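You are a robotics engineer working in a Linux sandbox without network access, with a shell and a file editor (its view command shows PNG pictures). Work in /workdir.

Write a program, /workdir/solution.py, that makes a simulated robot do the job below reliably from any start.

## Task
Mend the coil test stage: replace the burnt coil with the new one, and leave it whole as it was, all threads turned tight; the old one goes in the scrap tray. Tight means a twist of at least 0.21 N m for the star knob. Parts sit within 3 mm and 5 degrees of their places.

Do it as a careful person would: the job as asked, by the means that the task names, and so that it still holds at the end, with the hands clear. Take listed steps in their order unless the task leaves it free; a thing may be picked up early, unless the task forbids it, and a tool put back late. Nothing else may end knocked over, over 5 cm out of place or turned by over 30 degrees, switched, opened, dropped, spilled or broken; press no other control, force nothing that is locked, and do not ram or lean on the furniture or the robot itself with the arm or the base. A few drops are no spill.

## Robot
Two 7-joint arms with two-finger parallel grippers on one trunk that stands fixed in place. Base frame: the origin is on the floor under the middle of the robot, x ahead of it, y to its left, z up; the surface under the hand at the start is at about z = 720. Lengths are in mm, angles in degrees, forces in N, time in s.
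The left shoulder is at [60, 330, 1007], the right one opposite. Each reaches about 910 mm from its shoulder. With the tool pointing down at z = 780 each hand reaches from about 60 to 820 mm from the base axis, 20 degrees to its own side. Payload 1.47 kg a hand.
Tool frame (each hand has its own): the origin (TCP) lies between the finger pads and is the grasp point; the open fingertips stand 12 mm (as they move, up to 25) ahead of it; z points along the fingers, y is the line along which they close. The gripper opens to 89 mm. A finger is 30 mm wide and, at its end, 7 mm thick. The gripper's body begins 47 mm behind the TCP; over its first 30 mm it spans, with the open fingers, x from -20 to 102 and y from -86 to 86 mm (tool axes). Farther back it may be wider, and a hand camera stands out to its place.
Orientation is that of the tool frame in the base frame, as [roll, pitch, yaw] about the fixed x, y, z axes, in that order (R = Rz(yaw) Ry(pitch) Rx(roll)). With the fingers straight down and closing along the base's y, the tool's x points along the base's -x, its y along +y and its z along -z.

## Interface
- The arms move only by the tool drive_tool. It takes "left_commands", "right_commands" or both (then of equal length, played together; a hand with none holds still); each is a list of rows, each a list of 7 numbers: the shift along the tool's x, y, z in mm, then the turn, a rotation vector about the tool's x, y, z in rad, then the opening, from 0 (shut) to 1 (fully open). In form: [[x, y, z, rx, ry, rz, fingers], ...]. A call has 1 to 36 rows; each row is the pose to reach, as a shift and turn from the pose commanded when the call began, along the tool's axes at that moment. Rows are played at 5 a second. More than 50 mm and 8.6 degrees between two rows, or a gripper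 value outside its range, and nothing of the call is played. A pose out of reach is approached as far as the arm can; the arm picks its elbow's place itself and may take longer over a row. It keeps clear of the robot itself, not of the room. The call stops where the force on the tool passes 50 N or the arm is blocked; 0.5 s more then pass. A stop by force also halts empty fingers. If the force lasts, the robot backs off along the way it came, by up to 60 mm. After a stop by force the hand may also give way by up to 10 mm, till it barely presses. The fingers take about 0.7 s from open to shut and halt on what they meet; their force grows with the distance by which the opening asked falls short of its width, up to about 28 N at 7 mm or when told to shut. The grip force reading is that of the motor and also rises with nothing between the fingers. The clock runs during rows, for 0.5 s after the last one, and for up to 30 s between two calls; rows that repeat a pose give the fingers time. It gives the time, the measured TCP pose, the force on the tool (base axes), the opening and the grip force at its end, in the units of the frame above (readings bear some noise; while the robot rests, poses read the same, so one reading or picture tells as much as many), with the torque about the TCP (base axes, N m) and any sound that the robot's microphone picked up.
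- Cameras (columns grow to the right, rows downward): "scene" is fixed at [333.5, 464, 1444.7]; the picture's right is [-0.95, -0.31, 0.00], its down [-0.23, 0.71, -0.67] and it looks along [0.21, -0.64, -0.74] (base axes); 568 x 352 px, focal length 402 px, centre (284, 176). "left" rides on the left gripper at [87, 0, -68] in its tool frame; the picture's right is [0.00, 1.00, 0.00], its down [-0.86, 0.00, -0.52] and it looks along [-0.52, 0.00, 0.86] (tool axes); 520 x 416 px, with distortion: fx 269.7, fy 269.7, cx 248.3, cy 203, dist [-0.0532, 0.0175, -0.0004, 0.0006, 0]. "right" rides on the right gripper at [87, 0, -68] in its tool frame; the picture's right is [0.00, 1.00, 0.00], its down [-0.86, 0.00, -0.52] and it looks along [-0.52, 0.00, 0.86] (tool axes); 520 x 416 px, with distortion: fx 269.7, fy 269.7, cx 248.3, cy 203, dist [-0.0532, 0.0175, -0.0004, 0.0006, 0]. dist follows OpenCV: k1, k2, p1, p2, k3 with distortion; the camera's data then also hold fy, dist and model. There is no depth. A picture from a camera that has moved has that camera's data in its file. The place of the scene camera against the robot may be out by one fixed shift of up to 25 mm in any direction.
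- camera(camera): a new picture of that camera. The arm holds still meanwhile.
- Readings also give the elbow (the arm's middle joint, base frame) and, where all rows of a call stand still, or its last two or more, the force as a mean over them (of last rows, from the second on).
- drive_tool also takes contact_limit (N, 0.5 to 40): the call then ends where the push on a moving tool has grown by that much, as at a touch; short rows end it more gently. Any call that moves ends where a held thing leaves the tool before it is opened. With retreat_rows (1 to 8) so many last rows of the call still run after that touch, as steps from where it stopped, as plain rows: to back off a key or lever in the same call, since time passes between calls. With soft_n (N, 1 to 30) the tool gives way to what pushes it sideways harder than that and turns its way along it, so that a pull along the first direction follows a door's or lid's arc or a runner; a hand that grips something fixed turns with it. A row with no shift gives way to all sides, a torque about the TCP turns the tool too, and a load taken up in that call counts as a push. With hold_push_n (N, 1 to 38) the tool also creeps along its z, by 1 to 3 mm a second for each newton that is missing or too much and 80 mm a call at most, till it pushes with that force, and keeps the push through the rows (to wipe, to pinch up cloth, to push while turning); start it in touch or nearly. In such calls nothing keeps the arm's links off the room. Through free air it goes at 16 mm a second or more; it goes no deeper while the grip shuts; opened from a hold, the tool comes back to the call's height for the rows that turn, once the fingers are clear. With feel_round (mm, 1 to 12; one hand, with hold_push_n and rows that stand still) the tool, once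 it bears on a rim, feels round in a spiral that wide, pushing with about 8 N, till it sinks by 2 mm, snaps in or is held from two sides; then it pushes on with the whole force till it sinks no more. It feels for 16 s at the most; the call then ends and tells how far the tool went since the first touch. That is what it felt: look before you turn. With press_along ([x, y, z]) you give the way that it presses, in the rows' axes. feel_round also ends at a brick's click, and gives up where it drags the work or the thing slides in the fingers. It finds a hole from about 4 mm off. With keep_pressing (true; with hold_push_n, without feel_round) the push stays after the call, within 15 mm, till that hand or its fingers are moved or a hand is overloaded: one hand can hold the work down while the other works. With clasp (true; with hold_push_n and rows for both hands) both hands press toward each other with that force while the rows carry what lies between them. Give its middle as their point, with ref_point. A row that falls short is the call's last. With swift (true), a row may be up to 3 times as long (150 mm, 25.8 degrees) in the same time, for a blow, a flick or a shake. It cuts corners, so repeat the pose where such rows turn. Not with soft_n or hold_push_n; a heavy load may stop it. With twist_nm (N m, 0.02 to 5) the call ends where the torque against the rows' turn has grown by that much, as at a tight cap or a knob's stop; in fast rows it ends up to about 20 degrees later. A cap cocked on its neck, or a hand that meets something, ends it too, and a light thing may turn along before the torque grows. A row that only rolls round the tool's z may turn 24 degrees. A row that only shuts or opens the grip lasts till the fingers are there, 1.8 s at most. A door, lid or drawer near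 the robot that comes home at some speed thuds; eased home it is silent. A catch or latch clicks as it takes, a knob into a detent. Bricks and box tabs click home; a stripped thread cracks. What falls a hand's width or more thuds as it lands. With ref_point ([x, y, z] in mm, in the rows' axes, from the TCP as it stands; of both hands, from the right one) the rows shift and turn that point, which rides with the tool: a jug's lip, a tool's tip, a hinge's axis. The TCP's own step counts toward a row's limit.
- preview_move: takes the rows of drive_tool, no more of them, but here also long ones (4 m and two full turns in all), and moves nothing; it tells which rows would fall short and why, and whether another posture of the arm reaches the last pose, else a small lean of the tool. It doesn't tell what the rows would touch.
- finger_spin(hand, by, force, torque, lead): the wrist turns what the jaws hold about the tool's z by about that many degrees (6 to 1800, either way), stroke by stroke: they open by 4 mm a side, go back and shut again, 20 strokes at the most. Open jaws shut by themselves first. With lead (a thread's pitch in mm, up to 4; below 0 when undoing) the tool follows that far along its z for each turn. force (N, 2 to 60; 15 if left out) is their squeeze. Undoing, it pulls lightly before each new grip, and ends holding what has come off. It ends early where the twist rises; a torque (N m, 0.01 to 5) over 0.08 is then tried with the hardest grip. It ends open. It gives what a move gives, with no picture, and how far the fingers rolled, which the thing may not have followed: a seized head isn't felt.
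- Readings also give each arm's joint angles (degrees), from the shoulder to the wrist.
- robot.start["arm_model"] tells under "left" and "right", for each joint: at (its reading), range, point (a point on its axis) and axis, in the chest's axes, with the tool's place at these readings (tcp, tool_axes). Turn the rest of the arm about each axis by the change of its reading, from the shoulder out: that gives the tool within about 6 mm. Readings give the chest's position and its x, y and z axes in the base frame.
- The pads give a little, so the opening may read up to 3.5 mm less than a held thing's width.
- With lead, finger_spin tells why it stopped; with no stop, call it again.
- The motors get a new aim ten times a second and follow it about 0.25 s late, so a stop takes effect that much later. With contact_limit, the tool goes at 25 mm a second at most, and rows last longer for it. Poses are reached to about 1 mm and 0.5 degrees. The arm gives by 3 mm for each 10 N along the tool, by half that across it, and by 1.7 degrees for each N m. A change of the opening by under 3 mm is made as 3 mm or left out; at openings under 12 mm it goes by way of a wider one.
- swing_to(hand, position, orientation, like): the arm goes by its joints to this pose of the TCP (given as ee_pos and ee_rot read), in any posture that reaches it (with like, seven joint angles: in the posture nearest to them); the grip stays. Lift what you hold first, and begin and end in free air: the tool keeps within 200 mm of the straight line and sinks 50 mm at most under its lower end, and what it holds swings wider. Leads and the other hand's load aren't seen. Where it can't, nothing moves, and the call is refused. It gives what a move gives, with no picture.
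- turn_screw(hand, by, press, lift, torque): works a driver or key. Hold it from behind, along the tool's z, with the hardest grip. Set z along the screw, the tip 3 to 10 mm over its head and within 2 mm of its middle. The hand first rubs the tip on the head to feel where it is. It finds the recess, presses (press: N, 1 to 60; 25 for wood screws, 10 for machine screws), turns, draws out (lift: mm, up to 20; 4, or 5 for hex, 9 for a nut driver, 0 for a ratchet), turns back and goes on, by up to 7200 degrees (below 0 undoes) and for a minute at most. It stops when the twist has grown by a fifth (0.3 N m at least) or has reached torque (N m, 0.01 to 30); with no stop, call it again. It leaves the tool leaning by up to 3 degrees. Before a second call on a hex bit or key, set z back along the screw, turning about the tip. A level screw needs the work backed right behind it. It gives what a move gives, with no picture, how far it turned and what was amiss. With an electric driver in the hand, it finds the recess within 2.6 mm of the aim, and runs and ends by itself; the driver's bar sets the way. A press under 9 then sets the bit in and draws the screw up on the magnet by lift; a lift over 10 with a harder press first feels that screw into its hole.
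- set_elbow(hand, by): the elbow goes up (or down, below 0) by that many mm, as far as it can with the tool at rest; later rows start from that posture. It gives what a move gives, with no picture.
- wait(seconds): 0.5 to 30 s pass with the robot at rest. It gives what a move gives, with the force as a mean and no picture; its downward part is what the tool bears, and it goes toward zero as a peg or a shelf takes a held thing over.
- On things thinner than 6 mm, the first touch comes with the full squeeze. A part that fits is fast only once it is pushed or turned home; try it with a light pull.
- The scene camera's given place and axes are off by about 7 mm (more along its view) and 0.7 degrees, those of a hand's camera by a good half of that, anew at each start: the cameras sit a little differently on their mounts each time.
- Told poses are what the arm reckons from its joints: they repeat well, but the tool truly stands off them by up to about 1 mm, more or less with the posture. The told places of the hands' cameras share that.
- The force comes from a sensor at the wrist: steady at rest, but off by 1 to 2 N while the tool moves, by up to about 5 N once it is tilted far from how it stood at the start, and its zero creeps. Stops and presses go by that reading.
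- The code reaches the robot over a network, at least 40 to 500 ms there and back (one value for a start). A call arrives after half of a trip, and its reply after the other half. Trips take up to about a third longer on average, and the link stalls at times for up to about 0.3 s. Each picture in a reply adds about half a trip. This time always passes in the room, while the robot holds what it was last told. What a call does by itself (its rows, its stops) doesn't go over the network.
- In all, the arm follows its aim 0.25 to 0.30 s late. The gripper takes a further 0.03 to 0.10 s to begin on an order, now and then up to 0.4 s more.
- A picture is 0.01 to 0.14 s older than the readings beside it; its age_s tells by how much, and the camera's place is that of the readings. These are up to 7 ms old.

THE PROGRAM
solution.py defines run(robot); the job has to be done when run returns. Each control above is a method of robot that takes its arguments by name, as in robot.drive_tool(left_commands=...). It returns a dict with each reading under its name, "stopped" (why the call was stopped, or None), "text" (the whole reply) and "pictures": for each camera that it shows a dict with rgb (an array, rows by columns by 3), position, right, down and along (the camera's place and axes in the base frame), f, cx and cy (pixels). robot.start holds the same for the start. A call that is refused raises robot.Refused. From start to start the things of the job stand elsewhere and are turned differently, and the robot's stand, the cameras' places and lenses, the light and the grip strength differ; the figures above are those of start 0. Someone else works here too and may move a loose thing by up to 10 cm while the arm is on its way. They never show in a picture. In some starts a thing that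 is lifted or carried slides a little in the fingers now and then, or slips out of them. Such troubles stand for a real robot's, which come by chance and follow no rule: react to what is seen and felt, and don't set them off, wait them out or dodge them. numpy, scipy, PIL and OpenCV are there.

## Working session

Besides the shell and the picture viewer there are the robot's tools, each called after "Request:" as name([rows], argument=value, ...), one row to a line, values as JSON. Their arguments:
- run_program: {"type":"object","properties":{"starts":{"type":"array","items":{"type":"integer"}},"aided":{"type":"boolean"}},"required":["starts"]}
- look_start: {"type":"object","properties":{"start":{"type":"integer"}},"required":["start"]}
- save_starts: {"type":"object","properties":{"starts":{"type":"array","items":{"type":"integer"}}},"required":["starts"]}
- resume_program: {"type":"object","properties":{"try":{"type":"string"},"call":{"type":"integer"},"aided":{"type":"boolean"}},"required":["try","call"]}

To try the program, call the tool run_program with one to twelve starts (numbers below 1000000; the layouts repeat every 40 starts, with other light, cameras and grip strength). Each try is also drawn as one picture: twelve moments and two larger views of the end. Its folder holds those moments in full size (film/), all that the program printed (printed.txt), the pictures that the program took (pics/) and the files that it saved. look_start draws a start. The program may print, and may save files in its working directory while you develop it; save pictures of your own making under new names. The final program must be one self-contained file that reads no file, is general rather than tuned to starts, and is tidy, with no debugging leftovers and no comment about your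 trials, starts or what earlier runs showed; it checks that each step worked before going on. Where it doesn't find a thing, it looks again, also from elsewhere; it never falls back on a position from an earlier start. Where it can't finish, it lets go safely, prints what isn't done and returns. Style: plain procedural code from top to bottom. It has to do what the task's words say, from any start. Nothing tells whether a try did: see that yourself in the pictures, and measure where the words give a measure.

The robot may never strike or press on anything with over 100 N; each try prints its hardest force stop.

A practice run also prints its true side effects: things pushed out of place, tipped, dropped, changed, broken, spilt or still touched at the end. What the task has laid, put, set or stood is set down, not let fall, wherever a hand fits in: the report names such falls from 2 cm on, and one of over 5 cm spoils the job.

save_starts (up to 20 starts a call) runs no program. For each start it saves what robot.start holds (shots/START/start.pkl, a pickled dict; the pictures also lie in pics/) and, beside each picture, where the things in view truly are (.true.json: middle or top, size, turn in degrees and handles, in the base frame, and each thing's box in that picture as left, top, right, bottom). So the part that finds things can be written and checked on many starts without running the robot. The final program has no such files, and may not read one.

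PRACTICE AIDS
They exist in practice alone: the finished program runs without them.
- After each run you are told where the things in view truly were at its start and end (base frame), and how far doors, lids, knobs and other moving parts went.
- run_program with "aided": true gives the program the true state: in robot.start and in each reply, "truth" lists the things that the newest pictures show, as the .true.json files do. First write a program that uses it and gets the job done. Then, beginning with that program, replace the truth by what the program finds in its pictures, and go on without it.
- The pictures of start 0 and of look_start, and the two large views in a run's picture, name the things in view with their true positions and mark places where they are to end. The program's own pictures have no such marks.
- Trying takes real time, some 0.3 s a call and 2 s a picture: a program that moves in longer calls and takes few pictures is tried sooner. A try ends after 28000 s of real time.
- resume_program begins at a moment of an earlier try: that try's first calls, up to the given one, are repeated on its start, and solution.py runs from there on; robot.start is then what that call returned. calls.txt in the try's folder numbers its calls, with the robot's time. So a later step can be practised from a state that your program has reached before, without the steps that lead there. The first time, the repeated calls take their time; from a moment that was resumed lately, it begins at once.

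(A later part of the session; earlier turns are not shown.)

```bash
cd /workdir; cat src/2_vision.py
```

```text
# ---------------------------------------------------------------- fitting models to pictures

def make_view(picture, mount, tool, gap):
    """A picture without distortion, with its camera's pose and the hand that shows in it."""
    lens = np.array([[picture['f'], 0, picture['cx']],
                     [0, picture.get('fy', picture['f']), picture['cy']], [0, 0, 1.0]])
    distortion = np.array(picture.get('dist', np.zeros(5)), float)
    rgb = cv2.undistort(np.ascontiguousarray(picture['rgb']), lens, distortion).astype(np.float32)
    red, green, blue = np.log(rgb + 8).transpose(2, 0, 1)
    told = shifted(picture['position'])
    axes = np.array([picture['right'], picture['down'], picture['along']]).T
    told[:3, :3] = Rotation.from_matrix(axes).as_matrix()
    return {'rgb': rgb, 'lens': lens, 'told': told, 'camera': told @ mount,
            'tone': np.dstack([red - green, green - blue, np.log(rgb.mean(2) + 8)]),
            'hand': placed(hand_solids(gap)[3:], tool)}


def project(view, points):
    seen = apply(inv(view['camera']), points) @ view['lens'].T
    return seen[..., :2] / np.maximum(seen[..., 2:], 1)


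def in_picture(view, pixels):
    height, width = view['rgb'].shape[:2]
    return ((pixels > 4) & (pixels < [width - 5, height - 5])).all(-1)


def on_level(view, pixel, height):
    """Where the ray through a pixel meets a level plane."""
    eye, ray = view['camera'][:3, 3], view['camera'][:3, :3] @ inv(view['lens']) @ [*pixel, 1]
    return eye + ray * (height - eye[2]) / min(ray[2], -1e-3)


def sample(image, pixels):
    """The image's values at a table of pixel positions."""
    pixels = pixels.astype(np.float32)
    return cv2.remap(image, pixels[..., 0], pixels[..., 1], cv2.INTER_LINEAR,
                     borderMode=cv2.BORDER_REPLICATE)


def first_hit(solids, eye, rays):
    """For each ray the number of the solid that it meets first, or -1."""
    depth, hit = np.full(len(rays), np.inf), np.full(len(rays), -1)
    for number, solid in enumerate(solids):
        rate = solid['normals'] @ rays.T + 1e-12
        crossing = (solid['offsets'] - solid['normals'] @ eye)[:, None] / rate
        enter = np.where(rate < 0, crossing, -np.inf).max(0)
        leave = np.where(rate > 0, crossing, np.inf).min(0)
        nearer = (0 < enter) & (enter < leave) & (enter < depth)
        depth[nearer], hit[nearer] = enter[nearer], number
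    return hit


def outline(view, solids, others):
    """The visible outline of solids: points, pixels, outward normals and the change of tone."""
    eye = view['camera'][:3, 3]
    everything = solids + others + view['hand']
    materials = np.array([solid['material'] for solid in everything] + ['table'])
    tones = np.array([TONES[material] for material in materials]) * TONE_WEIGHTS
    edges = np.concatenate([solid['edges'] for solid in solids])
    owner = np.repeat(np.arange(len(solids)), [len(solid['edges']) for solid in solids])
    facing = np.einsum('nk,nfk->nf', edges[:, 0] - eye, edges[:, 2:])
    rim = (facing.prod(1) < 0) & (materials[owner] != 'shiny')
    edges, owner = edges[rim], owner[rim]
    points, rays = edges[:, 0], edges[:, 0] - eye
    outward = np.cross(edges[:, 1], rays)
    outward *= (np.sign((outward * edges[:, 2:].sum(1)).sum(1)) / norm(outward, axis=1))[:, None]
    margin = outward * 2 * norm(rays, axis=1)[:, None] / view['lens'][0, 0]
    probes = np.r_[rays - 0.05 * margin, rays - margin, rays + margin]
    on, inside, outside = first_hit(everything, eye, probes).reshape(3, -1)
    pixels = project(view, points)
    normals = (project(view, points + 0.1 * edges[:, 1]) - pixels)[:, ::-1] * [1, -1]
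    sense = np.sign((normals * (project(view, points + outward) - pixels)).sum(1))
    normals *= (sense / (norm(normals, axis=1) + 1e-9))[:, None]
    change = tones[owner] - tones[outside]
    covered = (on >= len(solids)) | ~in_picture(view, pixels)
    keep = ((on == owner) & (materials[inside] == materials[owner]) & ~covered
            & (norm(change, axis=1) > 0.4) & (materials[outside] != 'shiny'))
    return {'points': points[keep], 'pixels': pixels[keep], 'normals': normals[keep],
            'change': change[keep], 'shown': 1 - covered.mean()}


def agreement(view, line, shifts, span=1.8):
    """From 0 to 1: how well an edge runs along the shifted outline, with about the due change of tone."""
    pixels, out = line['pixels'][:, None] + shifts, span * line['normals'][:, None]
    across, along = [(sample(view['tone'], pixels - way) - sample(view['tone'], pixels + way)) * TONE_WEIGHTS
                     for way in (out, out[..., ::-1] * [1, -1])]
    size = norm(across, axis=2) + 1e-6
    alike = np.einsum('nsk,nk->ns', across, line['change']) / size / norm(line['change'], axis=1)[:, None]
    factors = size / 0.3, 1.6 * (1 - norm(along, axis=2) / size), (alike + 0.5) / 0.8
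    return np.clip(factors, 0, 1).prod(0)


def best_shift(view, line, reach):
    """The shift in the picture that suits an outline best, and how well it does."""
    steps = np.linspace(-reach, reach, 23)
    shifts = np.stack(np.meshgrid(steps, steps), -1).reshape(-1, 2)
    scores = agreement(view, line, shifts[None], max(1.8, reach / 12)).mean(0)
    return shifts[scores.argmax()], scores.max()


def edge_offsets(view, line, reach):
    """For each outline point, how far out its edge lies in the picture and how sure that is."""
    steps = np.arange(-reach - 1, reach + 1.1, 0.5)
    shifts = steps[None, :, None] * line['normals'][:, None]
    colours = sample(view['rgb'], line['pixels'][:, None] + shifts)
    steps, suits = steps[2:-2], agreement(view, line, shifts[:, 2:-2])
    strength = norm(colours[:, 4:] - colours[:, :-4], axis=2) * suits
    peak = (strength * np.exp(-0.5 * (steps / reach) ** 2)).argmax(1).clip(1, len(steps) - 2)
    rows = np.arange(len(peak))
    before, top, after = (strength[rows, peak + k] for k in (-1, 0, 1))
    fine = 0.25 * (before - after) / np.minimum(before - 2 * top + after, -1e-6)
    return steps[peak] + fine.clip(-0.5, 0.5), suits[rows, peak] * (top > 0.9 * np.maximum(before, after))


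def outline_rates(view, line, frame):
    """How far each outline point moves outward for unit steps along and about a frame's axes."""
    moves = [frame @ twist(0.01 * unit) @ inv(frame) for unit in np.eye(6)]
    return np.array([((project(view, apply(move, line['points'])) - line['pixels'])
                      * line['normals']).sum(1) / 0.01 for move in moves]).T


def robust_step(rates, offsets, trust, slack, so_far, spread):
    """Least squares that discounts stray edges and holds the total step within its slack."""
    prior, step = 4 / np.square(slack), np.zeros(len(slack))
    for widen in (4, 2, 1, 1, 1):
        weights = trust / (1 + ((offsets - rates @ step) / (widen * spread)) ** 2)
        step = np.linalg.solve(rates.T * weights @ rates + np.diag(prior),
                               rates.T * weights @ offsets - prior * so_far)
    return step


def fit(view, solids, pose, others, slack=RESTING, axes=np.eye(4), search=12):
    """Move a model till its outline lies on the picture's edges: the pose and a score up to 1."""
    so_far = np.zeros(6)
    for reach in (search, 5, 3, 3, 2, 2, None):
        line = outline(view, placed(solids, pose), others)
        if len(line['points']) < 20 or line['shown'] < 0.3:
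            return pose, 0.0
        if reach is None:
            across = np.array([-0.6, 0, 0.6])[None, :, None] * line['normals'][:, None]
            return pose, agreement(view, line, across).max(1).mean()
        if reach == search:
            offsets, trust = line['normals'] @ best_shift(view, line, search)[0], 1.0
        else:
            offsets, trust = edge_offsets(view, line, reach)
        frame = axes.copy()
        frame[:3, 3] = pose[:3, 3]
        step = robust_step(outline_rates(view, line, frame), offsets, trust, slack, so_far, reach / 4)
        pose, so_far = frame @ twist(step) @ inv(frame) @ pose, so_far + step


def blobs(view, colour, known):
    """Middles and areas of the patches of a colour, apart from those that known solids account for."""
    red, yellow, light = cv2.GaussianBlur(view['tone'], (0, 0), 0.8).transpose(2, 0, 1)
    gloomy = light + red + yellow < np.median(light + red + yellow) - 0.6
    mask, materials = {'red': ((red > 0.55) & (yellow < 0.6 * red), ()),
                       'orange': ((red > 0.33) & (yellow > 0.3) & (yellow > 0.55 * red), ('orange', 'copper')),
                       'dark': (gloomy, ('dark', 'cradle', 'burnt', 'hand')),
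                       'burnt': (gloomy, ('dark', 'hand'))}[colour]
    mask = cv2.morphologyEx(mask.astype(np.uint8), cv2.MORPH_CLOSE, np.ones((7, 7)))
    for solid in known + view['hand']:
        if solid['material'] in materials:
            hull = cv2.convexHull(project(view, solid['edges'][:, 0]).clip(-9999, 9999).astype(np.int32))
            cv2.polylines(cv2.fillConvexPoly(mask, hull, 0), [hull], True, 0, 3)
    _, _, stats, middles = cv2.connectedComponentsWithStats(mask)
    return zip(map(tuple, middles[1:]), stats[1:, cv2.CC_STAT_AREA])


def supported(view, solids, pose, others):
    """The poses along the line of sight at which a model lies on the table or on other things."""
    ray = view['camera'][:3, 3] - pose[:3, 3]
    poses, height, blocked = [], 0, True
    while height < 90:
        raised = shifted(ray * height / ray[2]) @ pose
        depth = overlap(placed(solids, raised), others) - 3.5
        if blocked and depth < 0:
            poses.append(raised)
        blocked = depth >= 0
        height += max(4, -depth * ray[2] / norm(ray))
    return poses


def calibrate(views, solids, others, pose):
    """Fit a camera's mount and the stage's pose together to views from several sides."""
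    slack, so_far = np.array([4, 4, 4, 0.4, 0.4, 0.4, *RESTING]), np.zeros(12)
    start = pose
    for reach in (None, 5, 3, 3, 2, 2):
        rates, offsets, trust = [], [], []
        for view in views:
            line = outline(view, placed(solids, pose), placed(others, pose))
            if reach is None:
                found = line['normals'] @ best_shift(view, line, 24)[0], np.ones(len(line['points']))
            else:
                found = edge_offsets(view, line, reach)
            rates.append(np.c_[-outline_rates(view, line, view['camera']), outline_rates(view, line, pose)])
            offsets.append(found[0])
            trust.append(found[1])
        so_far += robust_step(np.concatenate(rates), np.concatenate(offsets), np.concatenate(trust),
                              slack, so_far, (reach or 12) / 4)
        pose = start @ twist(so_far[6:])
        for view in views:
            view['camera'] = view['told'] @ twist(so_far[:6])
    good = (np.abs(np.concatenate(offsets)) < 1.2) * np.concatenate(trust)
    return twist(so_far[:6]), pose, good.mean()
```

```bash
cd /workdir; cat src/3_arm.py
```

```text
# ---------------------------------------------------------------- moving an arm

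def command(control, **arguments):
    reply = getattr(job['robot'], control)(**arguments)
    if 'right_ee_pos' in reply:
        job['readings'] = reply
    return reply


def reading(hand, name):
    return np.array(job['readings'][f'{hand}_{name}'], float)


def tool(hand):
    """The tool's measured pose."""
    pose = shifted(reading(hand, 'ee_pos'))
    pose[:3, :3] = Rotation.from_euler('xyz', reading(hand, 'ee_rot'), degrees=True).as_matrix()
    return pose


def tool_pose(position, yaw, lean):
    """Fingers down. At yaw 0 the camera is toward the robot; a lean below 0 raises the camera."""
    pose = shifted(position)
    pose[:3, :3] = Rotation.from_euler('ZXY', [180 + yaw, 180, -lean], degrees=True).as_matrix()
    return pose


def shoulder(hand):
    return np.array([60.0, -330.0 * SIDE[hand], 1007.0])


def middle_yaw(hand, position):
    """The yaw in the middle of the wrist's range, at which the camera is on the far side."""
    away = position - shoulder(hand)
    return np.degrees(np.arctan2(away[1], away[0])) - 180 * SIDE[hand]


def stance(hand):
    """The tool's position, yaw and lean; the last joint tells which way round the wrist is wound."""
    pose = tool(hand)
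    wound = middle_yaw(hand, pose[:3, 3]) - SIDE[hand] * reading(hand, 'joint angles')[6]
    return pose[:3, 3], nearest_turn(heading(pose), wound), -np.degrees(np.arcsin(pose[2, 0]))


def reaches(hand, position, yaw, lean):
    """Whether the wrist, 247 behind the TCP and 76 to the side, is well within the arm's length."""
    along = tool_pose(position, yaw, lean)[:3, 2]
    back = shoulder(hand) - (position - 247 * along)
    return np.hypot(norm(np.cross(back, along)) - 76, back @ along) < 634


def within_reach(hand, position, yaw, lean):
    """The position, drawn toward the shoulder as far as need be."""
    position = np.array(position, float)
    while not reaches(hand, position, yaw, lean):
        position += 0.005 * (shoulder(hand) - position) * [1, 1, 0]
    return position


def drive(hand, rows, **limits):
    """Play rows and tell why they stopped, if they did. A held thing is kept track of."""
    arm = arms[hand]
    rows = [[*map(float, row), arm['opening'] / 89] for row in rows]
    stopped = command('drive_tool', **{f'{hand}_commands': rows}, **limits)['stopped']
    name = arm['holds']
    if name:
        things[name]['pose'] = tool(hand) @ arm['in_hand']
        if 'left the tool' in (stopped or '') or reading(hand, 'finger_gap') < 7:
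            things[name]['lost'] = True
            open_fingers(hand, things[name]['opening'])
            raise Mishap(f'the {name} slipped out of the fingers')
    return stopped


def open_fingers(hand, opening):
    if arms[hand]['opening'] != opening:
        arms[hand].update(opening=opening, holds=None)
        drive(hand, np.zeros((2, 6)))


def move(hand, position, yaw=None, lean=None, step=40.0, **limits):
    """Go straight to a pose. With a limit, tell whether it ended at a touch."""
    for _ in range(4):
        start, (here, old_yaw, old_lean) = tool(hand), stance(hand)
        yaw, lean = old_yaw if yaw is None else yaw, old_lean if lean is None else lean
        slant = np.degrees(rotation_vector(inv(tool_pose(here, old_yaw, old_lean)) @ start))
        swerve = np.hypot(yaw - old_yaw, lean - old_lean) + norm(slant)
        count = int(max(norm(position - here) / step, swerve / 7.5)) + 1
        rows = []
        for part in np.arange(1, min(count, 36) + 1) / count:
            pose = tool_pose(here + (position - here) * part, old_yaw + (yaw - old_yaw) * part,
                             old_lean + (lean - old_lean) * part)
            row = inv(start) @ pose @ twist([0, 0, 0, *slant * (1 - part)])
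            rows.append([*row[:3, 3], *rotation_vector(row)])
        stopped = drive(hand, rows, **limits)
        if stopped and not limits:
            raise Mishap(f'the {hand} arm was {stopped}')
        here, now_yaw, now_lean = stance(hand)
        if stopped or count <= 36 and norm([*(position - here), yaw - now_yaw, lean - now_lean]) < 10:
            return bool(stopped)
    raise Mishap(f"the {hand} arm doesn't reach its pose")


def settle(hand, position, yaw, lean, within):
    """Correct the pose till the tool rests close to it."""
    for _ in range(5):
        command('wait', seconds=0.5)
        here, now_yaw, now_lean = stance(hand)
        if norm((here - position) * [1, 1, 0.4]) < within and np.hypot(now_yaw - yaw, now_lean - lean) < 0.8:
            return
        move(hand, position, yaw, lean, step=10)
    if norm(stance(hand)[0] - position) > 4:
        raise Mishap(f"the {hand} arm doesn't reach its pose")


def travel_height(hand):
    """The height of the TCP at which the fingers and their load pass over the stage."""
    name = arms[hand]['holds']
    hangs = tool(hand)[2, 3] - lowest(solids_of(name)) if name else 0
    return CLEAR + max(hangs, 30)


def fly(hand, position, yaw, lean):
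    """Move at a safe height. A turn that would overstretch the arm is made nearer to the shoulder."""
    here, old_yaw, old_lean = stance(hand)
    if not all(reaches(hand, here + (position - here) * part, old_yaw + (yaw - old_yaw) * part,
                       old_lean + (lean - old_lean) * part) for part in (0.2, 0.35, 0.5, 0.65, 0.8)):
        away = (position - shoulder(hand)) * [1, 1, 0]
        nearer = position - away * max(0, 1 - 520 / norm(away))
        move(hand, nearer)
        move(hand, nearer, yaw, lean)
    move(hand, position, yaw, lean)


def cross_to(hand, position, yaw, lean):
    """Go up, across and carefully down to a pose."""
    here, old_yaw, old_lean = stance(hand)
    safe = travel_height(hand)
    if norm((position - here)[:2]) > 15 or np.hypot(yaw - old_yaw, lean - old_lean) > 20:
        if here[2] < safe - 2:
            move(hand, np.array([*here[:2], safe]))
        fly(hand, np.array([*position[:2], max(position[2], safe)]), yaw, lean)
        if position[2] >= safe - 2:
            return
    if position[2] >= min(safe - 2, stance(hand)[0][2] + 5):
        move(hand, position, yaw, lean)
    elif move(hand, position, yaw, lean, step=5, contact_limit=8):
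        move(hand, stance(hand)[0] + 20 * UP)
        raise Mishap(f'the {hand} hand met something on its way down')


def travel(hand, position, yaw, lean):
    """Cross to a pose with the other hand out of the way."""
    other = 'left' if hand == 'right' else 'right'
    if not arms[other]['resting']:
        rest(other)
    arms[hand]['resting'] = False
    cross_to(hand, np.array(position, float), yaw, lean)


def swing(hand, position, yaw):
    """Take the elbow-up posture that leaves the wrist half a turn to either side."""
    bearing = SIDE[hand] * middle_yaw(hand, position) + 180
    angles = Rotation.from_matrix(tool_pose(position, yaw, 0)[:3, :3]).as_euler('xyz', degrees=True)
    command('swing_to', hand=hand, position=position.tolist(), orientation=angles.tolist(),
            like=[float(angle) for angle in (bearing, 10, 0, 100, 0, 70, bearing - 180 - SIDE[hand] * yaw)])


def rest(hand):
    """Withdraw a hand to its own side, well above the table."""
    position, yaw = np.array([420.0, -400.0 * SIDE[hand], TABLE + 280]), -180.0 * SIDE[hand]
    cross_to(hand, position, yaw, 0)
    if abs(reading(hand, 'joint angles')[2]) > 30:
        swing(hand, position, yaw)
    arms[hand]['resting'] = True


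def raise_hands():
    """Bring both hands high up in front of the robot, from where they overlook the table."""
    for hand in ('left', 'right'):
        swing(hand, np.array([470.0, -220.0 * SIDE[hand], TABLE + 290]), -12.0 * SIDE[hand])
        arms[hand]['resting'] = False
```

```bash
cd /workdir; cat src/4_find.py
```

```text
# ---------------------------------------------------------------- knowing where things are

def lying(turn, height, period, width=0, grip=(0, 0, 0), depth=0, propped=False):
    """One way for a thing to lie, and to be gripped then.

    turn: from upright, as a rotation vector; height: of its origin above what bears it;
    period: the turn about the vertical after which it looks the same; width: between the pads;
    grip: the point of it that the pads take; depth: how far the fingertips go past that;
    propped: it only stays so on or against other things.
    """
    return {'turn': turn, 'tilt': norm(turn), 'height': height, 'period': period, 'propped': propped,
            'width': width, 'opening': width + 16, 'grip': grip, 'depth': depth}


def describe_things():
    """What each thing looks like, how it may lie and where it belongs.

    colours, patch: the patch that gives it away in a picture, with its size and height above the origin;
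    step: between the turns tried for it; seat, parking: its places, in the stage's frame;
    entry: how far above its seat it begins to engage.
    """
    coil = {'step': 15, 'seat': (0, 0, 41), 'entry': 25, 'parking': (-170, 0, 0),
            'ways': [lying((0, 0, 0), 25, 180, 44, (0, 0, 13), 8),
                     lying((0, -22.5, 0), 27, 180, 44, (5, 0, 12), 8, propped=True),
                     lying((35, 0, 0), 32, 360, 49, (0, 15, 0), 7, propped=True),
                     lying((90, 0, 0), 22, 45, 49, (0, 8, 0), 8)]}
    knob = {'solids': knob_solids(), 'colours': ['dark'], 'patch': (28, 0), 'step': 18, 'entry': 8,
            'ways': [lying((0, 0, 0), 9, 36, 29, (0, 0, 4.5), 8),
                     lying((0, -52, 0), 12, 360, 29, (0, 0, 4.5), 8),
                     lying((0, -90, 0), 15, 360, 29, (0, 0, 4.5), 7),
                     lying((0, -180, 0), 9, 36, 16, (0, 0, -4.5), 2)]}
    things.clear()
    things.update({
        'stage': {'solids': stage_solids(), 'colours': ['orange'], 'patch': (50, 76), 'step': 6,
                  'ways': [lying((0, 0, 0), 0, 180)]},
        'tray': {'solids': tray_solids(), 'colours': ['red'], 'patch': (115, 15), 'step': 10,
                 'ways': [lying((0, 0, 0), 0, 90)]},
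        'new coil': dict(coil, solids=coil_solids('white', 'copper'), colours=['orange'], patch=(32, 0)),
        'burnt coil': dict(coil, solids=coil_solids('burnt', 'burnt'), colours=['dark', 'burnt'], patch=(52, 0)),
        'clamp': {'solids': clamp_solids(), 'colours': ['orange'], 'patch': (55, -3), 'step': 7.5,
                  'seat': (0, 0, 79), 'entry': 16, 'parking': (-180, 0, 0),
                  'ways': [lying((0, 0, 0), 13, 180, 14, (0, 0, 5), 7),
                           lying((130, 0, 0), 14, 360, 10, (0, 18, -9), 7)]},
        'near knob': dict(knob, seat=(-53, 0, 83), parking=(-140, -90, 0)),
        'far knob': dict(knob, seat=(53, 0, 83), parking=(-140, 90, 0))})
    for thing in things.values():
        thing.update(thing['ways'][0], pose=None, lost=True, failed=[], misses=[])


def place(name):
    return things[name]['pose'][:3, 3]


def seat(name):
    return things['stage']['pose'] @ shifted(things[name]['seat'])


def upright(name):
    return tilt_of(things[name]['pose']) < 4


def on_seat(name):
    """Whether a thing is on or in its place on the stage, if not yet quite home."""
    if things[name]['lost'] or 'seat' not in things[name]:
        return False
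    off = place(name) - seat(name)[:3, 3]
    return upright(name) and norm(off[:2]) < 7 and abs(off[2]) < things[name]['entry'] + 2


def solids_of(name):
    return placed(things[name]['solids'], things[name]['pose'])


def scenery(without):
    """The solids of all other things whose place is known."""
    return [solid for name in things if name != without and not things[name]['lost'] for solid in solids_of(name)]


def set_stage(pose):
    """Note the stage's pose; what sits on it moves along."""
    change = pose @ inv(things['stage']['pose'])
    held = [arm['holds'] for arm in arms.values()]
    for name in [name for name in things if on_seat(name) and name not in held] + ['stage']:
        things[name]['pose'] = change @ things[name]['pose']


def could_lie_at(name, point):
    """Whether a point is on the table near where a thing was last, and not on the card behind the stage."""
    if things[name]['pose'] is None:
        return norm(point[:2] - [550, 0]) < 550
    x, y, _ = apply(inv(things['stage']['pose']), point)
    return norm((point - place(name))[:2]) < 450 and point[0] > 255 and x < (125 if abs(y) < 170 else 200)


def best_of(sightings):
    return max(sightings, key=lambda one: one['score'], default={'score': 0.0})


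def believe(name, found, least=SEEN):
    """Note a sighting of a thing if it is good enough, and tell whether it was."""
    if found['score'] > least:
        things[name].update(found, lost=False)
    return found['score'] > least


def sighting(view, name, guess, slacks, axes=np.eye(4), search=15):
    """The best fit of a thing near a guessed pose. A further slack has to earn its freedom."""
    solids, others, fits = things[name]['solids'], scenery(name), []
    for rank, slack in enumerate(slacks):
        for turn in (0, 18, 36, 54) if 'knob' in name else (0,):
            pose, score = fit(view, solids, guess @ shifted((0, 0, 0), turn), others,
                              (*slack[:5], 20) if 'knob' in name else slack, axes, search)
            fits.append({'pose': pose, 'score': score - 0.04 * rank})
    return best_of(fits)


def crowded(name, pose):
    return 'seat' in things[name] and overlap(placed(things[name]['solids'], pose), scenery(name)) > -8


def lying_slacks(name, pose):
    """On open table a thing lies flat; on or against other things it may lie anyhow."""
    return [RESTING, TUMBLED] if crowded(name, pose) else [RESTING]


def borne(name, pose):
    """Whether a thing at a pose neither floats nor is sunk into what bears it."""
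    return -6 < overlap(placed(things[name]['solids'], pose), scenery(name) + table_solids()) < 5


def refit(view, name):
    """The sighting of a thing close to where it is thought to be."""
    pose = things[name]['pose']
    if on_seat(name):
        return sighting(view, name, pose, [THREADED if 'knob' in name else SEATED])
    found = sighting(view, name, pose, lying_slacks(name, pose))
    return found if borne(name, found['pose']) else best_of([])


def guesses(view, name, way):
    """Likely poses of a thing that lies in one way, best first, each with how far off it may be in pixels."""
    thing, others, found = things[name], scenery(name), []
    size, above = thing['patch']
    for middle, area in {blob for colour in thing['colours'] for blob in blobs(view, colour, others)}:
        point = on_level(view, middle, TABLE + way['height'] + above) - above * UP
        pixels = size * view['lens'][0, 0] / apply(inv(view['camera']), point + above * UP)[2]
        if not could_lie_at(name, point) or not 0.4 < np.sqrt(area) / pixels < 2.4:
            continue
        search = max(12, 0.3 * pixels)
        for yaw in np.arange(0, way['period'], thing['step']):
            pose = shifted(point, yaw) @ twist([0, 0, 0, *way['turn']])
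            for pose in supported(view, thing['solids'], pose, others) if 'seat' in thing else [pose]:
                line = outline(view, placed(thing['solids'], pose), [])
                if len(line['points']) >= 20 and line['shown'] > 0.5 and (not way['propped'] or crowded(name, pose)):
                    found.append((best_shift(view, line, search)[1], pose, search))
    return [guess[1:] for guess in sorted(found, key=lambda guess: -guess[0])]


def spot(view, name):
    """The best sighting of a thing anywhere in a view."""
    thing, found = things[name], []
    for way in thing['ways']:
        for pose, search in guesses(view, name, way)[:3 if 'knob' in name else 8]:
            found.append(dict(way, **sighting(view, name, pose, lying_slacks(name, pose), search=search)))
    if 'seat' in thing and thing['pose'] is not None and norm((place(name) - seat(name)[:3, 3])[:2]) < 40:
        found.append(dict(thing['ways'][0], **sighting(view, name, seat(name),
                                                       [THREADED if 'knob' in name else SEATED])))
    for one in found:
        shown = outline(view, placed(thing['solids'], one['pose']), scenery(name))['shown']
        misses = sum(norm(one['pose'][:3, 3] - point) < 20 for point in thing['misses'])
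        one['score'] = one['score'] * min(1, 0.6 + 0.5 * shown) - 0.05 * misses
    return best_of([one for one in found if borne(name, one['pose'])])


def locate(view, name):
    """Find a thing in a view, first of all where it is thought to be; tell whether it is there."""
    found = best_of([]) if things[name]['lost'] else refit(view, name)
    if found['score'] < (SEEN if on_seat(name) else SURE):
        other = spot(view, name)
        if other['score'] > max(found['score'] + 0.02, (SEEN + SURE) / 2):
            found = other
    unmoved = found['score'] > 0 and not on_seat(name) and norm(found['pose'][:3, 3] - place(name)) < 3
    things[name]['lost'] = not believe(name, found, SEEN - 0.12 * unmoved)
    return not things[name]['lost']


def review(view):
    """What falls may knock other things about: follow the loose ones that are in full view."""
    for name in things:
        if name != 'stage' and not things[name]['lost'] and not on_seat(name):
            in_full = outline(view, solids_of(name), scenery(name))['shown'] > 0.75
            if in_full and refit(view, name)['score'] < SEEN:
                locate(view, name)


def look(hand):
    """A view from a hand's camera. It also follows the held thing and the stage, where that is near."""
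    command('wait', seconds=0.5)
    arm = arms[hand]
    picture = command('camera', camera=hand)['pictures'][hand]
    view = make_view(picture, arm['mount'], tool(hand), reading(hand, 'finger_gap'))
    name = arm['holds']
    if name:
        axes = shifted((0, 0, 0), heading(tool(hand)))
        arm['sees_load'] = believe(name, sighting(view, name, tool(hand) @ arm['in_hand'],
                                                  [GRIPPED, PIVOTED], axes, 24))
        arm['in_hand'] = inv(tool(hand)) @ things[name]['pose']
    if arm['calibrated'] and norm((tool(hand)[:3, 3] - place('stage'))[:2]) < 90:
        found = sighting(view, 'stage', things['stage']['pose'], [RESTING], search=12)
        if found['score'] > SEEN:
            set_stage(found['pose'])
    return view


def lookouts(name):
    """Poses to look from: above where a thing was last, then all over the table."""
    if things[name]['pose'] is not None:
        last = np.array([max(place(name)[0], 380), place(name)[1], TABLE + 190])
        hand = min(SIDE, key=lambda side: norm(last - shoulder(side)) + 100 * arms[side]['resting'])
        for turn in (0, 110, -110):
            yaw = middle_yaw(hand, last) + turn
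            yield hand, within_reach(hand, last, yaw, 0), yaw
    for hand, side in SIDE.items():
        for x, y, z, yaw in ((560, -20, 240, -180), (520, -260, 250, -180), (600, -330, 220, -25),
                             (470, -220, 290, -12), (420, -40, 250, -20)):
            yield hand, np.array([x, y * side, TABLE + z]), yaw * side


def search(name):
    """Look from one place after another till a thing is found; a doubtful sighting waits for more views."""
    things[name]['lost'] = True
    found = best_of([])
    for count, (hand, position, yaw) in enumerate(lookouts(name)):
        travel(hand, position, yaw, 0)
        open_fingers(hand, 89)
        view = look(hand)
        review(view)
        found = best_of([found, spot(view, name)])
        if found['score'] > SURE - 0.025 * count and believe(name, found):
            return
    raise Mishap(f'the {name} is nowhere to be seen')


def calibrate_camera(hand):
    """View the whole stage from four poses, and learn from that how the hand's camera is mounted."""
    middle, side = middle_yaw(hand, place('stage')), SIDE[hand]
    views = []
    for yaw, height, lean in ((middle + 85 * side, 160, -12), (-180 * side, 180, -12),
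                              (-180 * side, 146, 0), (middle - 85 * side, 160, -12)):
        travel(hand, within_reach(hand, place('stage') + height * UP, yaw, lean), yaw, lean)
        views.append(look(hand))
    parts = [solid for name in things if on_seat(name)
             for solid in placed(things[name]['solids'], shifted(things[name]['seat']))]
    centred = [solid for solid in parts if solid['material'] == 'brass']
    loose = [solid for solid in parts if solid['material'] != 'brass']
    mount, pose, score = calibrate(views, things['stage']['solids'] + centred, loose, things['stage']['pose'])
    if score < SEEN:
        raise Mishap(f"the {hand} camera's views of the stage don't agree")
    arms[hand].update(mount=mount, calibrated=True)
    set_stage(pose)


def survey():
    """Find the stage, the tray and the new coil, calibrate both cameras and see where the table is bare."""
    describe_things()
    for arm in arms.values():
        arm['calibrated'] = False
    raise_hands()
    views = [look(hand) for hand in SIDE]
    for name in ('stage', 'tray', 'new coil'):
        if not believe(name, best_of([spot(view, name) for view in views])):
            search(name)
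        if name == 'stage':
            things[name]['pose'] = shifted(place(name), nearest_turn(heading(things[name]['pose']), 0, 180))
            for part in ('burnt coil', 'clamp', 'near knob', 'far knob'):
                things[part].update(pose=seat(part), lost=False)
    for hand in sorted(SIDE, key=lambda side: -norm(place('stage') - shoulder(side))):
        calibrate_camera(hand)
    travel(hand, apply(things['stage']['pose'], (-185, 0, 240)), -180 * SIDE[hand], 0)
    job['front'] = look(hand)


def bare_spots(wanted, load):
    """Points of the table in front of the stage: first those near a wanted one where it looks bare."""
    view = job['front']
    tone = cv2.GaussianBlur(view['tone'], (0, 0), 1.2) * TONE_WEIGHTS
    edges = norm(np.dstack(np.gradient(tone, axis=(0, 1))), axis=2)
    odd = norm(tone[..., :2] - TONE_WEIGHTS[:2] * TONES['table'][:2], axis=2)
    clutter = (np.maximum(edges - 0.05, 0) + np.maximum(odd - 0.35, 0)).astype(np.float32)
    half_x, half_y, _ = np.abs(np.concatenate([solid['edges'][:, 0] for solid in load])).max(0) + 15
    patch = np.stack(np.meshgrid(np.arange(-half_x, half_x, 2), np.arange(-half_y, half_y, 2), [0]), -1)[:, :, 0]
    points = apply(things['stage']['pose'], [(x, y, 0) for x in range(-290, -129, 10) for y in range(-260, 261, 10)])
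    costs = []
    for point in points:
        pixels = project(view, patch + point)
        unsure = sample(clutter, pixels).max() + 0.2 * (~in_picture(view, pixels)).mean()
        costs.append(norm((point - wanted) * [2, 1, 0]) + 3000 * unsure)
    return points[np.argsort(costs)]
```

```bash
cd /workdir; cat src/5_job.py
```

```text
# ---------------------------------------------------------------- picking up

def grasp_point(name, pose, yaw, lean):
    """Where the TCP goes to grip a thing at a pose; a leaning finger's corner stays up."""
    thing = things[name]
    pads = apply(pose, thing['grip']) + 8 * np.sin(np.radians(abs(lean))) * UP
    return pads - (fingertip(thing['width']) - thing['depth']) * tool_pose(pads, yaw, lean)[:3, 2]


def facing(name):
    """The yaw at which the jaws sit flat on a thing, and at which leaning the hand would raise it."""
    pose = things[name]['pose']
    if 0 < things[name]['tilt'] < 180:
        return np.degrees(np.arctan2(-pose[1, 2], -pose[0, 2]))
    return heading(pose)


def grip_step(name):
    """The turn between grips on a thing. A toppled knob or coil can be drawn out of a corner with any."""
    return 15 if things[name]['tilt'] and name != 'clamp' else things[name]['period']


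def serves(hand, name, pose, yaw, lean):
    """Whether a hand can grip a thing at a pose and lift it from there."""
    position = grasp_point(name, pose, yaw, lean)
    return reaches(hand, position + (CLEAR + things[name]['height'] - pose[2, 3]) * UP, yaw, lean)


def plan_strokes(name):
    """The hand, lean, middle yaw and length of the strokes that turn a knob on its stud."""
    pose = seat(name)
    hand = min(SIDE, key=lambda side: norm(pose[:3, 3] - shoulder(side)) - 5 * SIDE[side])
    middle = middle_yaw(hand, pose[:3, 3])
    for lean, span in ((0, 216), (-6, 144), (-10, 144), (-10, 108), (-14, 108), (-14, 72)):
        if all(serves(hand, name, pose, middle + part * span, lean) for part in (-0.6, 0.6)):
            return hand, lean, middle, span
    raise Mishap(f'the {name} is out of reach')


def suits(name, hand, lean, goal):
    """Whether a hand that takes a thing up at a lean can bring it straight to its goal."""
    if not upright(name):
        return False
    if 'knob' in name and (goal is not None or on_seat(name)):
        return (hand, lean) == plan_strokes(name)[:2]
    return goal is None or serves(hand, name, goal, -180 * SIDE[hand], lean)


def plan_grasp(name, goal):
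    """The best hand, yaw and lean to grip a thing with; one that has toppled wants room to be turned."""
    thing, step, options = things[name], grip_step(name), []
    for hand in SIDE:
        middle = middle_yaw(hand, place(name))
        yaws = nearest_turn(facing(name), middle, step) + step * np.arange(-10, 11)
        for lean in range(24 if thing['tilt'] else 0, -31, -2):
            detour = 60 * (not suits(name, hand, lean, goal)) + 4 * arms[hand]['resting']
            for yaw in yaws[np.abs(yaws - middle) < 150]:
                askew = abs(nearest_turn(yaw - facing(name), 0, thing['period']))
                failed = sum(abs(nearest_turn(yaw - other, 0)) < 15 for other in thing['failed'])
                if serves(hand, name, thing['pose'], yaw, lean):
                    options.append((abs(yaw - middle) / 30 - lean + detour + min(askew, 50) + 40 * failed,
                                    hand, yaw, lean))
    if not options:
        raise Mishap(f'the {name} is out of reach')
    best, obstacles = (np.inf,), scenery(name) + solids_of(name) + table_solids()
    for effort, hand, yaw, lean in sorted(options):
        if effort < best[0]:
            pose = tool_pose(grasp_point(name, thing['pose'], yaw, lean), yaw, lean)
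            cramped = max(0, overlap(placed(hand_solids(thing['opening']), pose), obstacles) + 1.5)
            best = min(best, (effort + 20 * cramped, hand, yaw, lean))
    return best[1:]


def hover_over(name, goal):
    """Bring a hand above a thing and see that it still lies as thought: the hand, yaw and lean."""
    thing = things[name]
    for _ in range(5):
        if thing['lost']:
            search(name)
        hand, yaw, lean = plan_grasp(name, goal)
        before, state = place(name), (thing['tilt'], on_seat(name))
        above = grasp_point(name, thing['pose'], yaw, min(lean, 0)) + HOVER * UP
        open_fingers(hand, thing['opening'])
        travel(hand, within_reach(hand, above, yaw, min(lean, 0)), yaw, min(lean, 0))
        if not locate(look(hand), name):
            thing['misses'].append(before)
        elif norm(place(name) - before) < 10 and (thing['tilt'], on_seat(name)) == state:
            flat = nearest_turn(facing(name), yaw, grip_step(name))
            if abs(flat - yaw) < 25:
                return hand, flat, lean
    raise Mishap(f"the {name} can't be made out from close by")


def come_down(hand, name, yaw, lean):
    """Lower the open fingers round a thing."""
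    position = grasp_point(name, things[name]['pose'], yaw, lean)
    cross_to(hand, position + 30 * UP, yaw, lean)
    cross_to(hand, position, yaw, lean)
    settle(hand, position, yaw, lean, 0.8)


def close_on(hand, name):
    """Shut the fingers and check that a thing of the right width is between them."""
    thing = things[name]
    arms[hand]['opening'] = 0
    drive(hand, np.zeros((2, 6)))
    gap = reading(hand, 'finger_gap')
    if not (-4 < gap - thing['width'] < 3 if upright(name) else gap > 7):
        open_fingers(hand, thing['opening'])
        move(hand, stance(hand)[0] + HOVER * UP, step=15)
        raise Mishap(f'the fingers missed the {name}')


def take_hold(hand, name):
    arms[hand].update(holds=name, in_hand=inv(tool(hand)) @ things[name]['pose'], lean=stance(hand)[2])


def ease_off(hand):
    """Give way to the sideways force on the tool."""
    command('wait', seconds=0.5)
    move(hand, stance(hand)[0] + (0.1 * reading(hand, 'contact_force') * [1, 1, 0]).clip(-1, 1))


def lift(hand, by):
    """Draw the held thing straight up, easing off sideways where it binds."""
    name, top = arms[hand]['holds'], stance(hand)[0][2] + by
    for _ in range(4):
        if not move(hand, np.array([*stance(hand)[0][:2], top]), step=4, contact_limit=12):
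            return
        ease_off(hand)
    open_fingers(hand, things[name]['opening'])
    things[name]['lost'] = True
    raise Mishap(f'the {name} is stuck')


def take_up(name, goal=None):
    """Take a thing up: the hand that holds it, and whether that grip will do at the goal."""
    hand, yaw, lean = hover_over(name, goal)
    will_do = suits(name, hand, lean, goal)
    if 'knob' in name and on_seat(name):
        unscrew(hand, name)
    else:
        things[name]['failed'].append(yaw)
        come_down(hand, name, yaw, lean)
        close_on(hand, name)
        things[name].update(failed=[], misses=[])
        take_hold(hand, name)
        lift(hand, things[name]['entry'] + 5)
    return hand, will_do


def fetch(name, goal):
    """Take a thing up for its goal; one that lies badly is first laid better. Tell which hand holds it."""
    for _ in range(6):
        hand, will_do = take_up(name, goal)
        if will_do:
            return hand
        put_on_table(hand)
    raise Mishap(f"the {name} can't be set upright")


# ---------------------------------------------------------------- setting down

def level_lean(hand):
    """The lean that brings the held thing upright, or as near to that as the table allows."""
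    arm = arms[hand]
    held, tilt = arm['in_hand'], things[arm['holds']]['tilt']
    lean = arm['lean'] - tilt if tilt else np.degrees(np.arctan2(-held[0, 2], -held[2, 2]))
    return float(np.clip(lean, -55, 20))


def carrying_stance(hand, position, yaw):
    """The tool's position, yaw and lean that hold the thing level at a position."""
    lean = level_lean(hand)
    return position - tool_pose(position, yaw, lean)[:3, :3] @ arms[hand]['in_hand'][:3, 3], yaw, lean


def load_solids(hand, yaw):
    """The solids of the held thing and of the hand, were the thing to stand on the origin."""
    thing = things[arms[hand]['holds']]
    pose = tool_pose(*carrying_stance(hand, np.zeros(3), yaw))
    pose[2, 3] -= lowest(placed(thing['solids'], pose @ arms[hand]['in_hand']))
    return placed(thing['solids'], pose @ arms[hand]['in_hand']), placed(hand_solids(thing['opening']), pose), pose


def touch_down(hand, position, yaw, lean, start, within):
    """Lower the tool from some way above a position till its load bears: how far above it that is."""
    cross_to(hand, position + start * UP, yaw, lean)
    settle(hand, position + start * UP, yaw, lean, within)
    if not move(hand, stance(hand)[0] - (start + 10) * UP, step=1.5, contact_limit=4):
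        raise Mishap(f"nothing bears the {arms[hand]['holds']}")
    return stance(hand)[0][2] - position[2]


def let_go(hand, level):
    """Open the fingers, back off and see how the thing has come to lie; its origin should be at a level."""
    name = arms[hand]['holds']
    thing = things[name]
    open_fingers(hand, thing['opening'])
    thing.update(pose=shifted((*place(name)[:2], level), heading(thing['pose'])), lost=bool(thing['tilt']))
    move(hand, stance(hand)[0] + HOVER * UP, step=15)
    if thing['tilt']:
        cross_to(hand, np.array([*place(name)[:2], travel_height(hand)]), stance(hand)[1], 0)
    if not locate(look(hand), name):
        raise Mishap(f"the {name} isn't where it was set down")


def set_down(hand, point, yaw):
    """Set the held thing down on a point of a level surface."""
    name, lean = arms[hand]['holds'], level_lean(hand)
    position = point + load_solids(hand, yaw)[2][:3, 3]
    if things[name]['tilt']:
        cross_to(hand, np.array([*position[:2], CLEAR + 50]), yaw, 0)
    if touch_down(hand, position, yaw, lean, 20, 2) > 13:
        raise Mishap(f'something lies under the {name}')
    let_go(hand, point[2] + things[name]['height'])


def put_on_table(hand):
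    """Set the held thing down on a bare spot. A hand that has to lean far does so toward its own side."""
    name, lean = arms[hand]['holds'], level_lean(hand)
    yaw, wanted = -180 * SIDE[hand], apply(things['stage']['pose'], things[name]['parking'])
    if lean < -16:
        yaw, wanted = -90 * SIDE[hand], np.array([place('stage')[0] - 190, -60 * SIDE[hand], TABLE])
    (load, gripper, pose), obstacles = load_solids(hand, yaw), scenery(name) + job['blocked']
    for point in bare_spots(wanted, load):
        if (reaches(hand, np.array([*(point + pose[:3, 3])[:2], CLEAR + 50]), yaw, lean)
                and overlap(placed(load, shifted(point)), obstacles) < -35
                and overlap(placed(gripper, shifted(point)), obstacles) < -12):
            try:
                return set_down(hand, point, yaw)
            finally:
                if arms[hand]['holds']:
                    job['blocked'] += placed(load, shifted(point))
    raise Mishap(f'there is no room on the table for the {name}')


def tray_goal():
    return shifted(place('tray') + 29 * UP)


def put_in_tray(hand):
    """Set the held thing down in the middle of the tray."""
    yaw = -180 * SIDE[hand]
    for _ in range(3):
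        before = place('tray')
        cross_to(hand, *carrying_stance(hand, np.array([*before[:2], CLEAR + 25]), yaw))
        if not locate(look(hand), 'tray'):
            break
        if norm(place('tray') - before) < 15:
            return set_down(hand, place('tray') + 4 * UP, yaw)
    raise Mishap("the tray isn't where it was")


def hold_over_seat(hand, height, yaw):
    """Bring the held thing to a height above its seat, and see there how it sits in the fingers."""
    name = arms[hand]['holds']
    cross_to(hand, *carrying_stance(hand, seat(name)[:3, 3] + height * UP, yaw))
    look(hand)
    if not arms[hand]['sees_load']:
        raise Mishap(f"the {name} doesn't sit in the fingers as it should")


def square_yaw(hand):
    """The yaw that lines the held thing up with its seat."""
    name = arms[hand]['holds']
    yaw = stance(hand)[1] + heading(seat(name)) - heading(things[name]['pose'])
    return nearest_turn(yaw, -180 * SIDE[hand], 180)


def put_on_stage(hand):
    """Lower the held coil or clamp into its seat, feeling to either side where it doesn't enter."""
    name = arms[hand]['holds']
    entry = things[name]['entry']
    nudges = [(0, 0), (0, 0), (0, 0.7), (0, -0.7), (0, 1.4), (0, -1.4)]
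    if name == 'clamp':
        nudges = [(0, 0), (0, 0), (1.2, 0), (-1.2, 0), (0, 1.2), (0, -1.2)]
    for nudge in nudges:
        hold_over_seat(hand, entry + 14, square_yaw(hand))
        goal = apply(seat(name), (*nudge, 0))
        high = touch_down(hand, *carrying_stance(hand, goal, square_yaw(hand)), entry + 3, 0.4)
        for _ in range(4):
            if 2.5 < high < entry - 3:
                ease_off(hand)
                move(hand, stance(hand)[0] - (high + 4) * UP, step=1.5, contact_limit=6)
                high = place(name)[2] - goal[2]
        if high <= 2.5:
            return let_go(hand, goal[2])
        lift(hand, entry + 5 - high)
    raise Mishap(f"the {name} doesn't go into its seat")


# ---------------------------------------------------------------- turning the knobs

def turn(hand, angle, lean, pace, pivot=(0, 0, 16.5), **limits):
    """Turn about the vertical through a point of the tool frame; shut fingers follow the thread.

    It tells whether a limit ended the turn, and how far the hand went.
    """
    axis = tool_pose((0, 0, 0), 0, lean)[2, :3]
    lead = PITCH / 360 if arms[hand]['opening'] == 0 else 0
    count = int(abs(angle) / pace) + 1
    rows = []
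    for part in angle * np.arange(1, count + 1) / count:
        spin = np.radians(part) * axis
        rows.append([*(pivot - Rotation.from_rotvec(spin).apply(pivot) + lead * part * axis), *spin])
    before = stance(hand)[1]
    stopped = drive(hand, np.round(rows, 6), **limits)
    if stopped and not limits:
        raise Mishap(f'the {hand} arm was {stopped}')
    return bool(stopped), abs(stance(hand)[1] - before)


def grip_again(hand, name, rise, yaw, lean):
    """Open, turn back to a yaw and grip a knob that stands some way up its stud.

    It tells the wrist's torque about the vertical before the fingers shut.
    """
    open_fingers(hand, things[name]['opening'])
    turn(hand, yaw - stance(hand)[1], lean, 8 if lean else 22)
    things[name]['pose'] = shifted(seat(name)[:3, 3] + rise * UP, yaw)
    move(hand, grasp_point(name, things[name]['pose'], yaw, lean), yaw, lean)
    idle = reading(hand, 'wrist_torque')[2]
    close_on(hand, name)
    return idle


def comes_off(hand):
    """Pull lightly on the gripped knob; one that is off its thread comes up."""
    return not move(hand, stance(hand)[0] + 10 * UP, step=2, contact_limit=6)


def unscrew(hand, name):
    """Turn a knob off its stud, with the hand above it, till it can be lifted."""
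    _, lean, middle, span = plan_strokes(name)
    yaw = nearest_turn(facing(name), middle - span / 2, 36)
    rise = float(np.clip(place(name)[2] - seat(name)[2, 3], 0, TRAVEL))
    things[name]['pose'] = shifted(seat(name)[:3, 3] + rise * UP)
    come_down(hand, name, yaw, lean)
    for _ in range(3200 // span):
        grip_again(hand, name, rise, yaw, lean)
        turn(hand, span, lean, 8 if lean else 22)
        rise = min(rise + PITCH * span / 360, TRAVEL)
        things[name]['pose'] = shifted(seat(name)[:3, 3] + rise * UP, yaw + span)
        take_hold(hand, name)
        if comes_off(hand):
            return
        arms[hand]['holds'] = None
    open_fingers(hand, things[name]['opening'])
    raise Mishap(f"the {name} doesn't come off")


def start_thread(hand, yaw, span):
    """Set the held knob on its stud and give it a first turn that takes."""
    name = arms[hand]['holds']
    for nudge in ((0, 0), (0, 0), (1.5, 0), (-1.5, 0), (0, 1.5), (0, -1.5)):
        hold_over_seat(hand, 22, yaw)
        if abs(touch_down(hand, *carrying_stance(hand, apply(seat(name), (*nudge, TRAVEL)), yaw), 5, 0.4)) < 3:
            move(hand, stance(hand)[0] - 0.6 * UP, contact_limit=8)
            turn(hand, -span, stance(hand)[2], 8, arms[hand]['in_hand'][:3, 3], twist_nm=0.15)
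        if not comes_off(hand):
            return
    raise Mishap(f"the {name} doesn't take on its thread")


def tighten(hand, lean, idle):
    """Turn on in small steps till the twist is high enough; tell the most that the knob took."""
    most = last = 0
    for _ in range(18):
        turn(hand, -3, lean, 8)
        last, before = reading(hand, 'wrist_torque')[2] - idle, last
        most = max(most, (last + before) / 2)
        if most >= TIGHT:
            break
    return most


def screw_on(hand):
    """Screw the held knob down on its stud till it is tight."""
    name = arms[hand]['holds']
    _, lean, middle, span = plan_strokes(name)
    yaw = middle + span / 2
    start_thread(hand, yaw, span)
    turned, snug, twist_held = span, False, 0
    for _ in range(3200 // span):
        rise = max(TRAVEL - PITCH * turned / 360, 0)
        idle = grip_again(hand, name, rise, yaw, lean)
        if snug:
            twist_held = tighten(hand, lean, idle)
            snug = twist_held > 0.15
            if twist_held >= TIGHT:
                break
        else:
            snug, angle = turn(hand, -span, lean, 7 if lean or rise < 1.5 else 22, twist_nm=0.11)
            turned += angle
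    take_hold(hand, name)
    let_go(hand, seat(name)[2, 3] + rise)
    if twist_held < 0.26 or rise > 2:
        raise Mishap(f"the {name} doesn't go down tight")
    print(f'The {name} is tight at {twist_held:.2f} N m.')


# ---------------------------------------------------------------- the job

def is_home(name):
    """Whether a thing sits in its seat, with room to spare on what the task allows."""
    off = inv(seat(name)) @ things[name]['pose']
    askew = 0 if 'knob' in name else abs(nearest_turn(heading(off), 0, 180))
    return on_seat(name) and norm(off[:2, 3]) < 1.8 and abs(off[2, 3]) < 3 and askew < 2.5


def in_tray(name):
    inside = apply(inv(things['tray']['pose']), place(name))
    return not things[name]['lost'] and np.abs(inside[:2]).max() < 40 and inside[2] < 35


def park(name):
    put_on_table(take_up(name)[0])


def scrap(name):
    if things['tray']['lost']:
        search('tray')
    put_in_tray(fetch(name, tray_goal()))
    if not in_tray(name):
        raise Mishap(f"the {name} isn't in the tray")


def mount(name):
    hand = fetch(name, seat(name))
    if 'knob' in name:
        screw_on(hand)
    else:
        put_on_stage(hand)
    if not is_home(name):
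        raise Mishap(f"the {name} doesn't sit right")


def empty_hands():
    """Set down whatever a hand still holds."""
    for hand, arm in arms.items():
        for _ in range(4):
            if arm['holds']:
                try:
                    put_on_table(hand)
                except (Mishap, job['robot'].Refused) as mishap:
                    print(f'Trouble while setting down: {mishap}.')


def attempt(action, *names):
    """Do a step, and after a mishap do it again; tell whether it worked."""
    for _ in range(8):
        try:
            action(*names)
            return True
        except (Mishap, job['robot'].Refused) as mishap:
            print(f'Trouble: {mishap}.')
            empty_hands()
    return False


def run(robot):
    job.update(robot=robot, readings=robot.start, blocked=[])
    for hand in SIDE:
        arms[hand] = {'opening': 89, 'holds': None, 'resting': False, 'mount': np.eye(4)}
    steps = [('find the stage, the tray and the new coil', survey),
             ('take the near knob off', park, 'near knob'),
             ('take the far knob off', park, 'far knob'),
             ('take the clamp off', park, 'clamp'),
             ('put the burnt coil in the tray', scrap, 'burnt coil'),
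             ('seat the new coil', mount, 'new coil'),
             ('put the clamp back', mount, 'clamp'),
             ('screw the far knob tight', mount, 'far knob'),
             ('screw the near knob tight', mount, 'near knob')]
    while steps and attempt(*steps[0][1:]):
        steps.pop(0)
    if all([attempt(rest, hand) for hand in SIDE]):
        attempt(raise_hands)
    print('Not done: ' + '; '.join(step[0] for step in steps) + '.' if steps else 'The stage is mended.')
```

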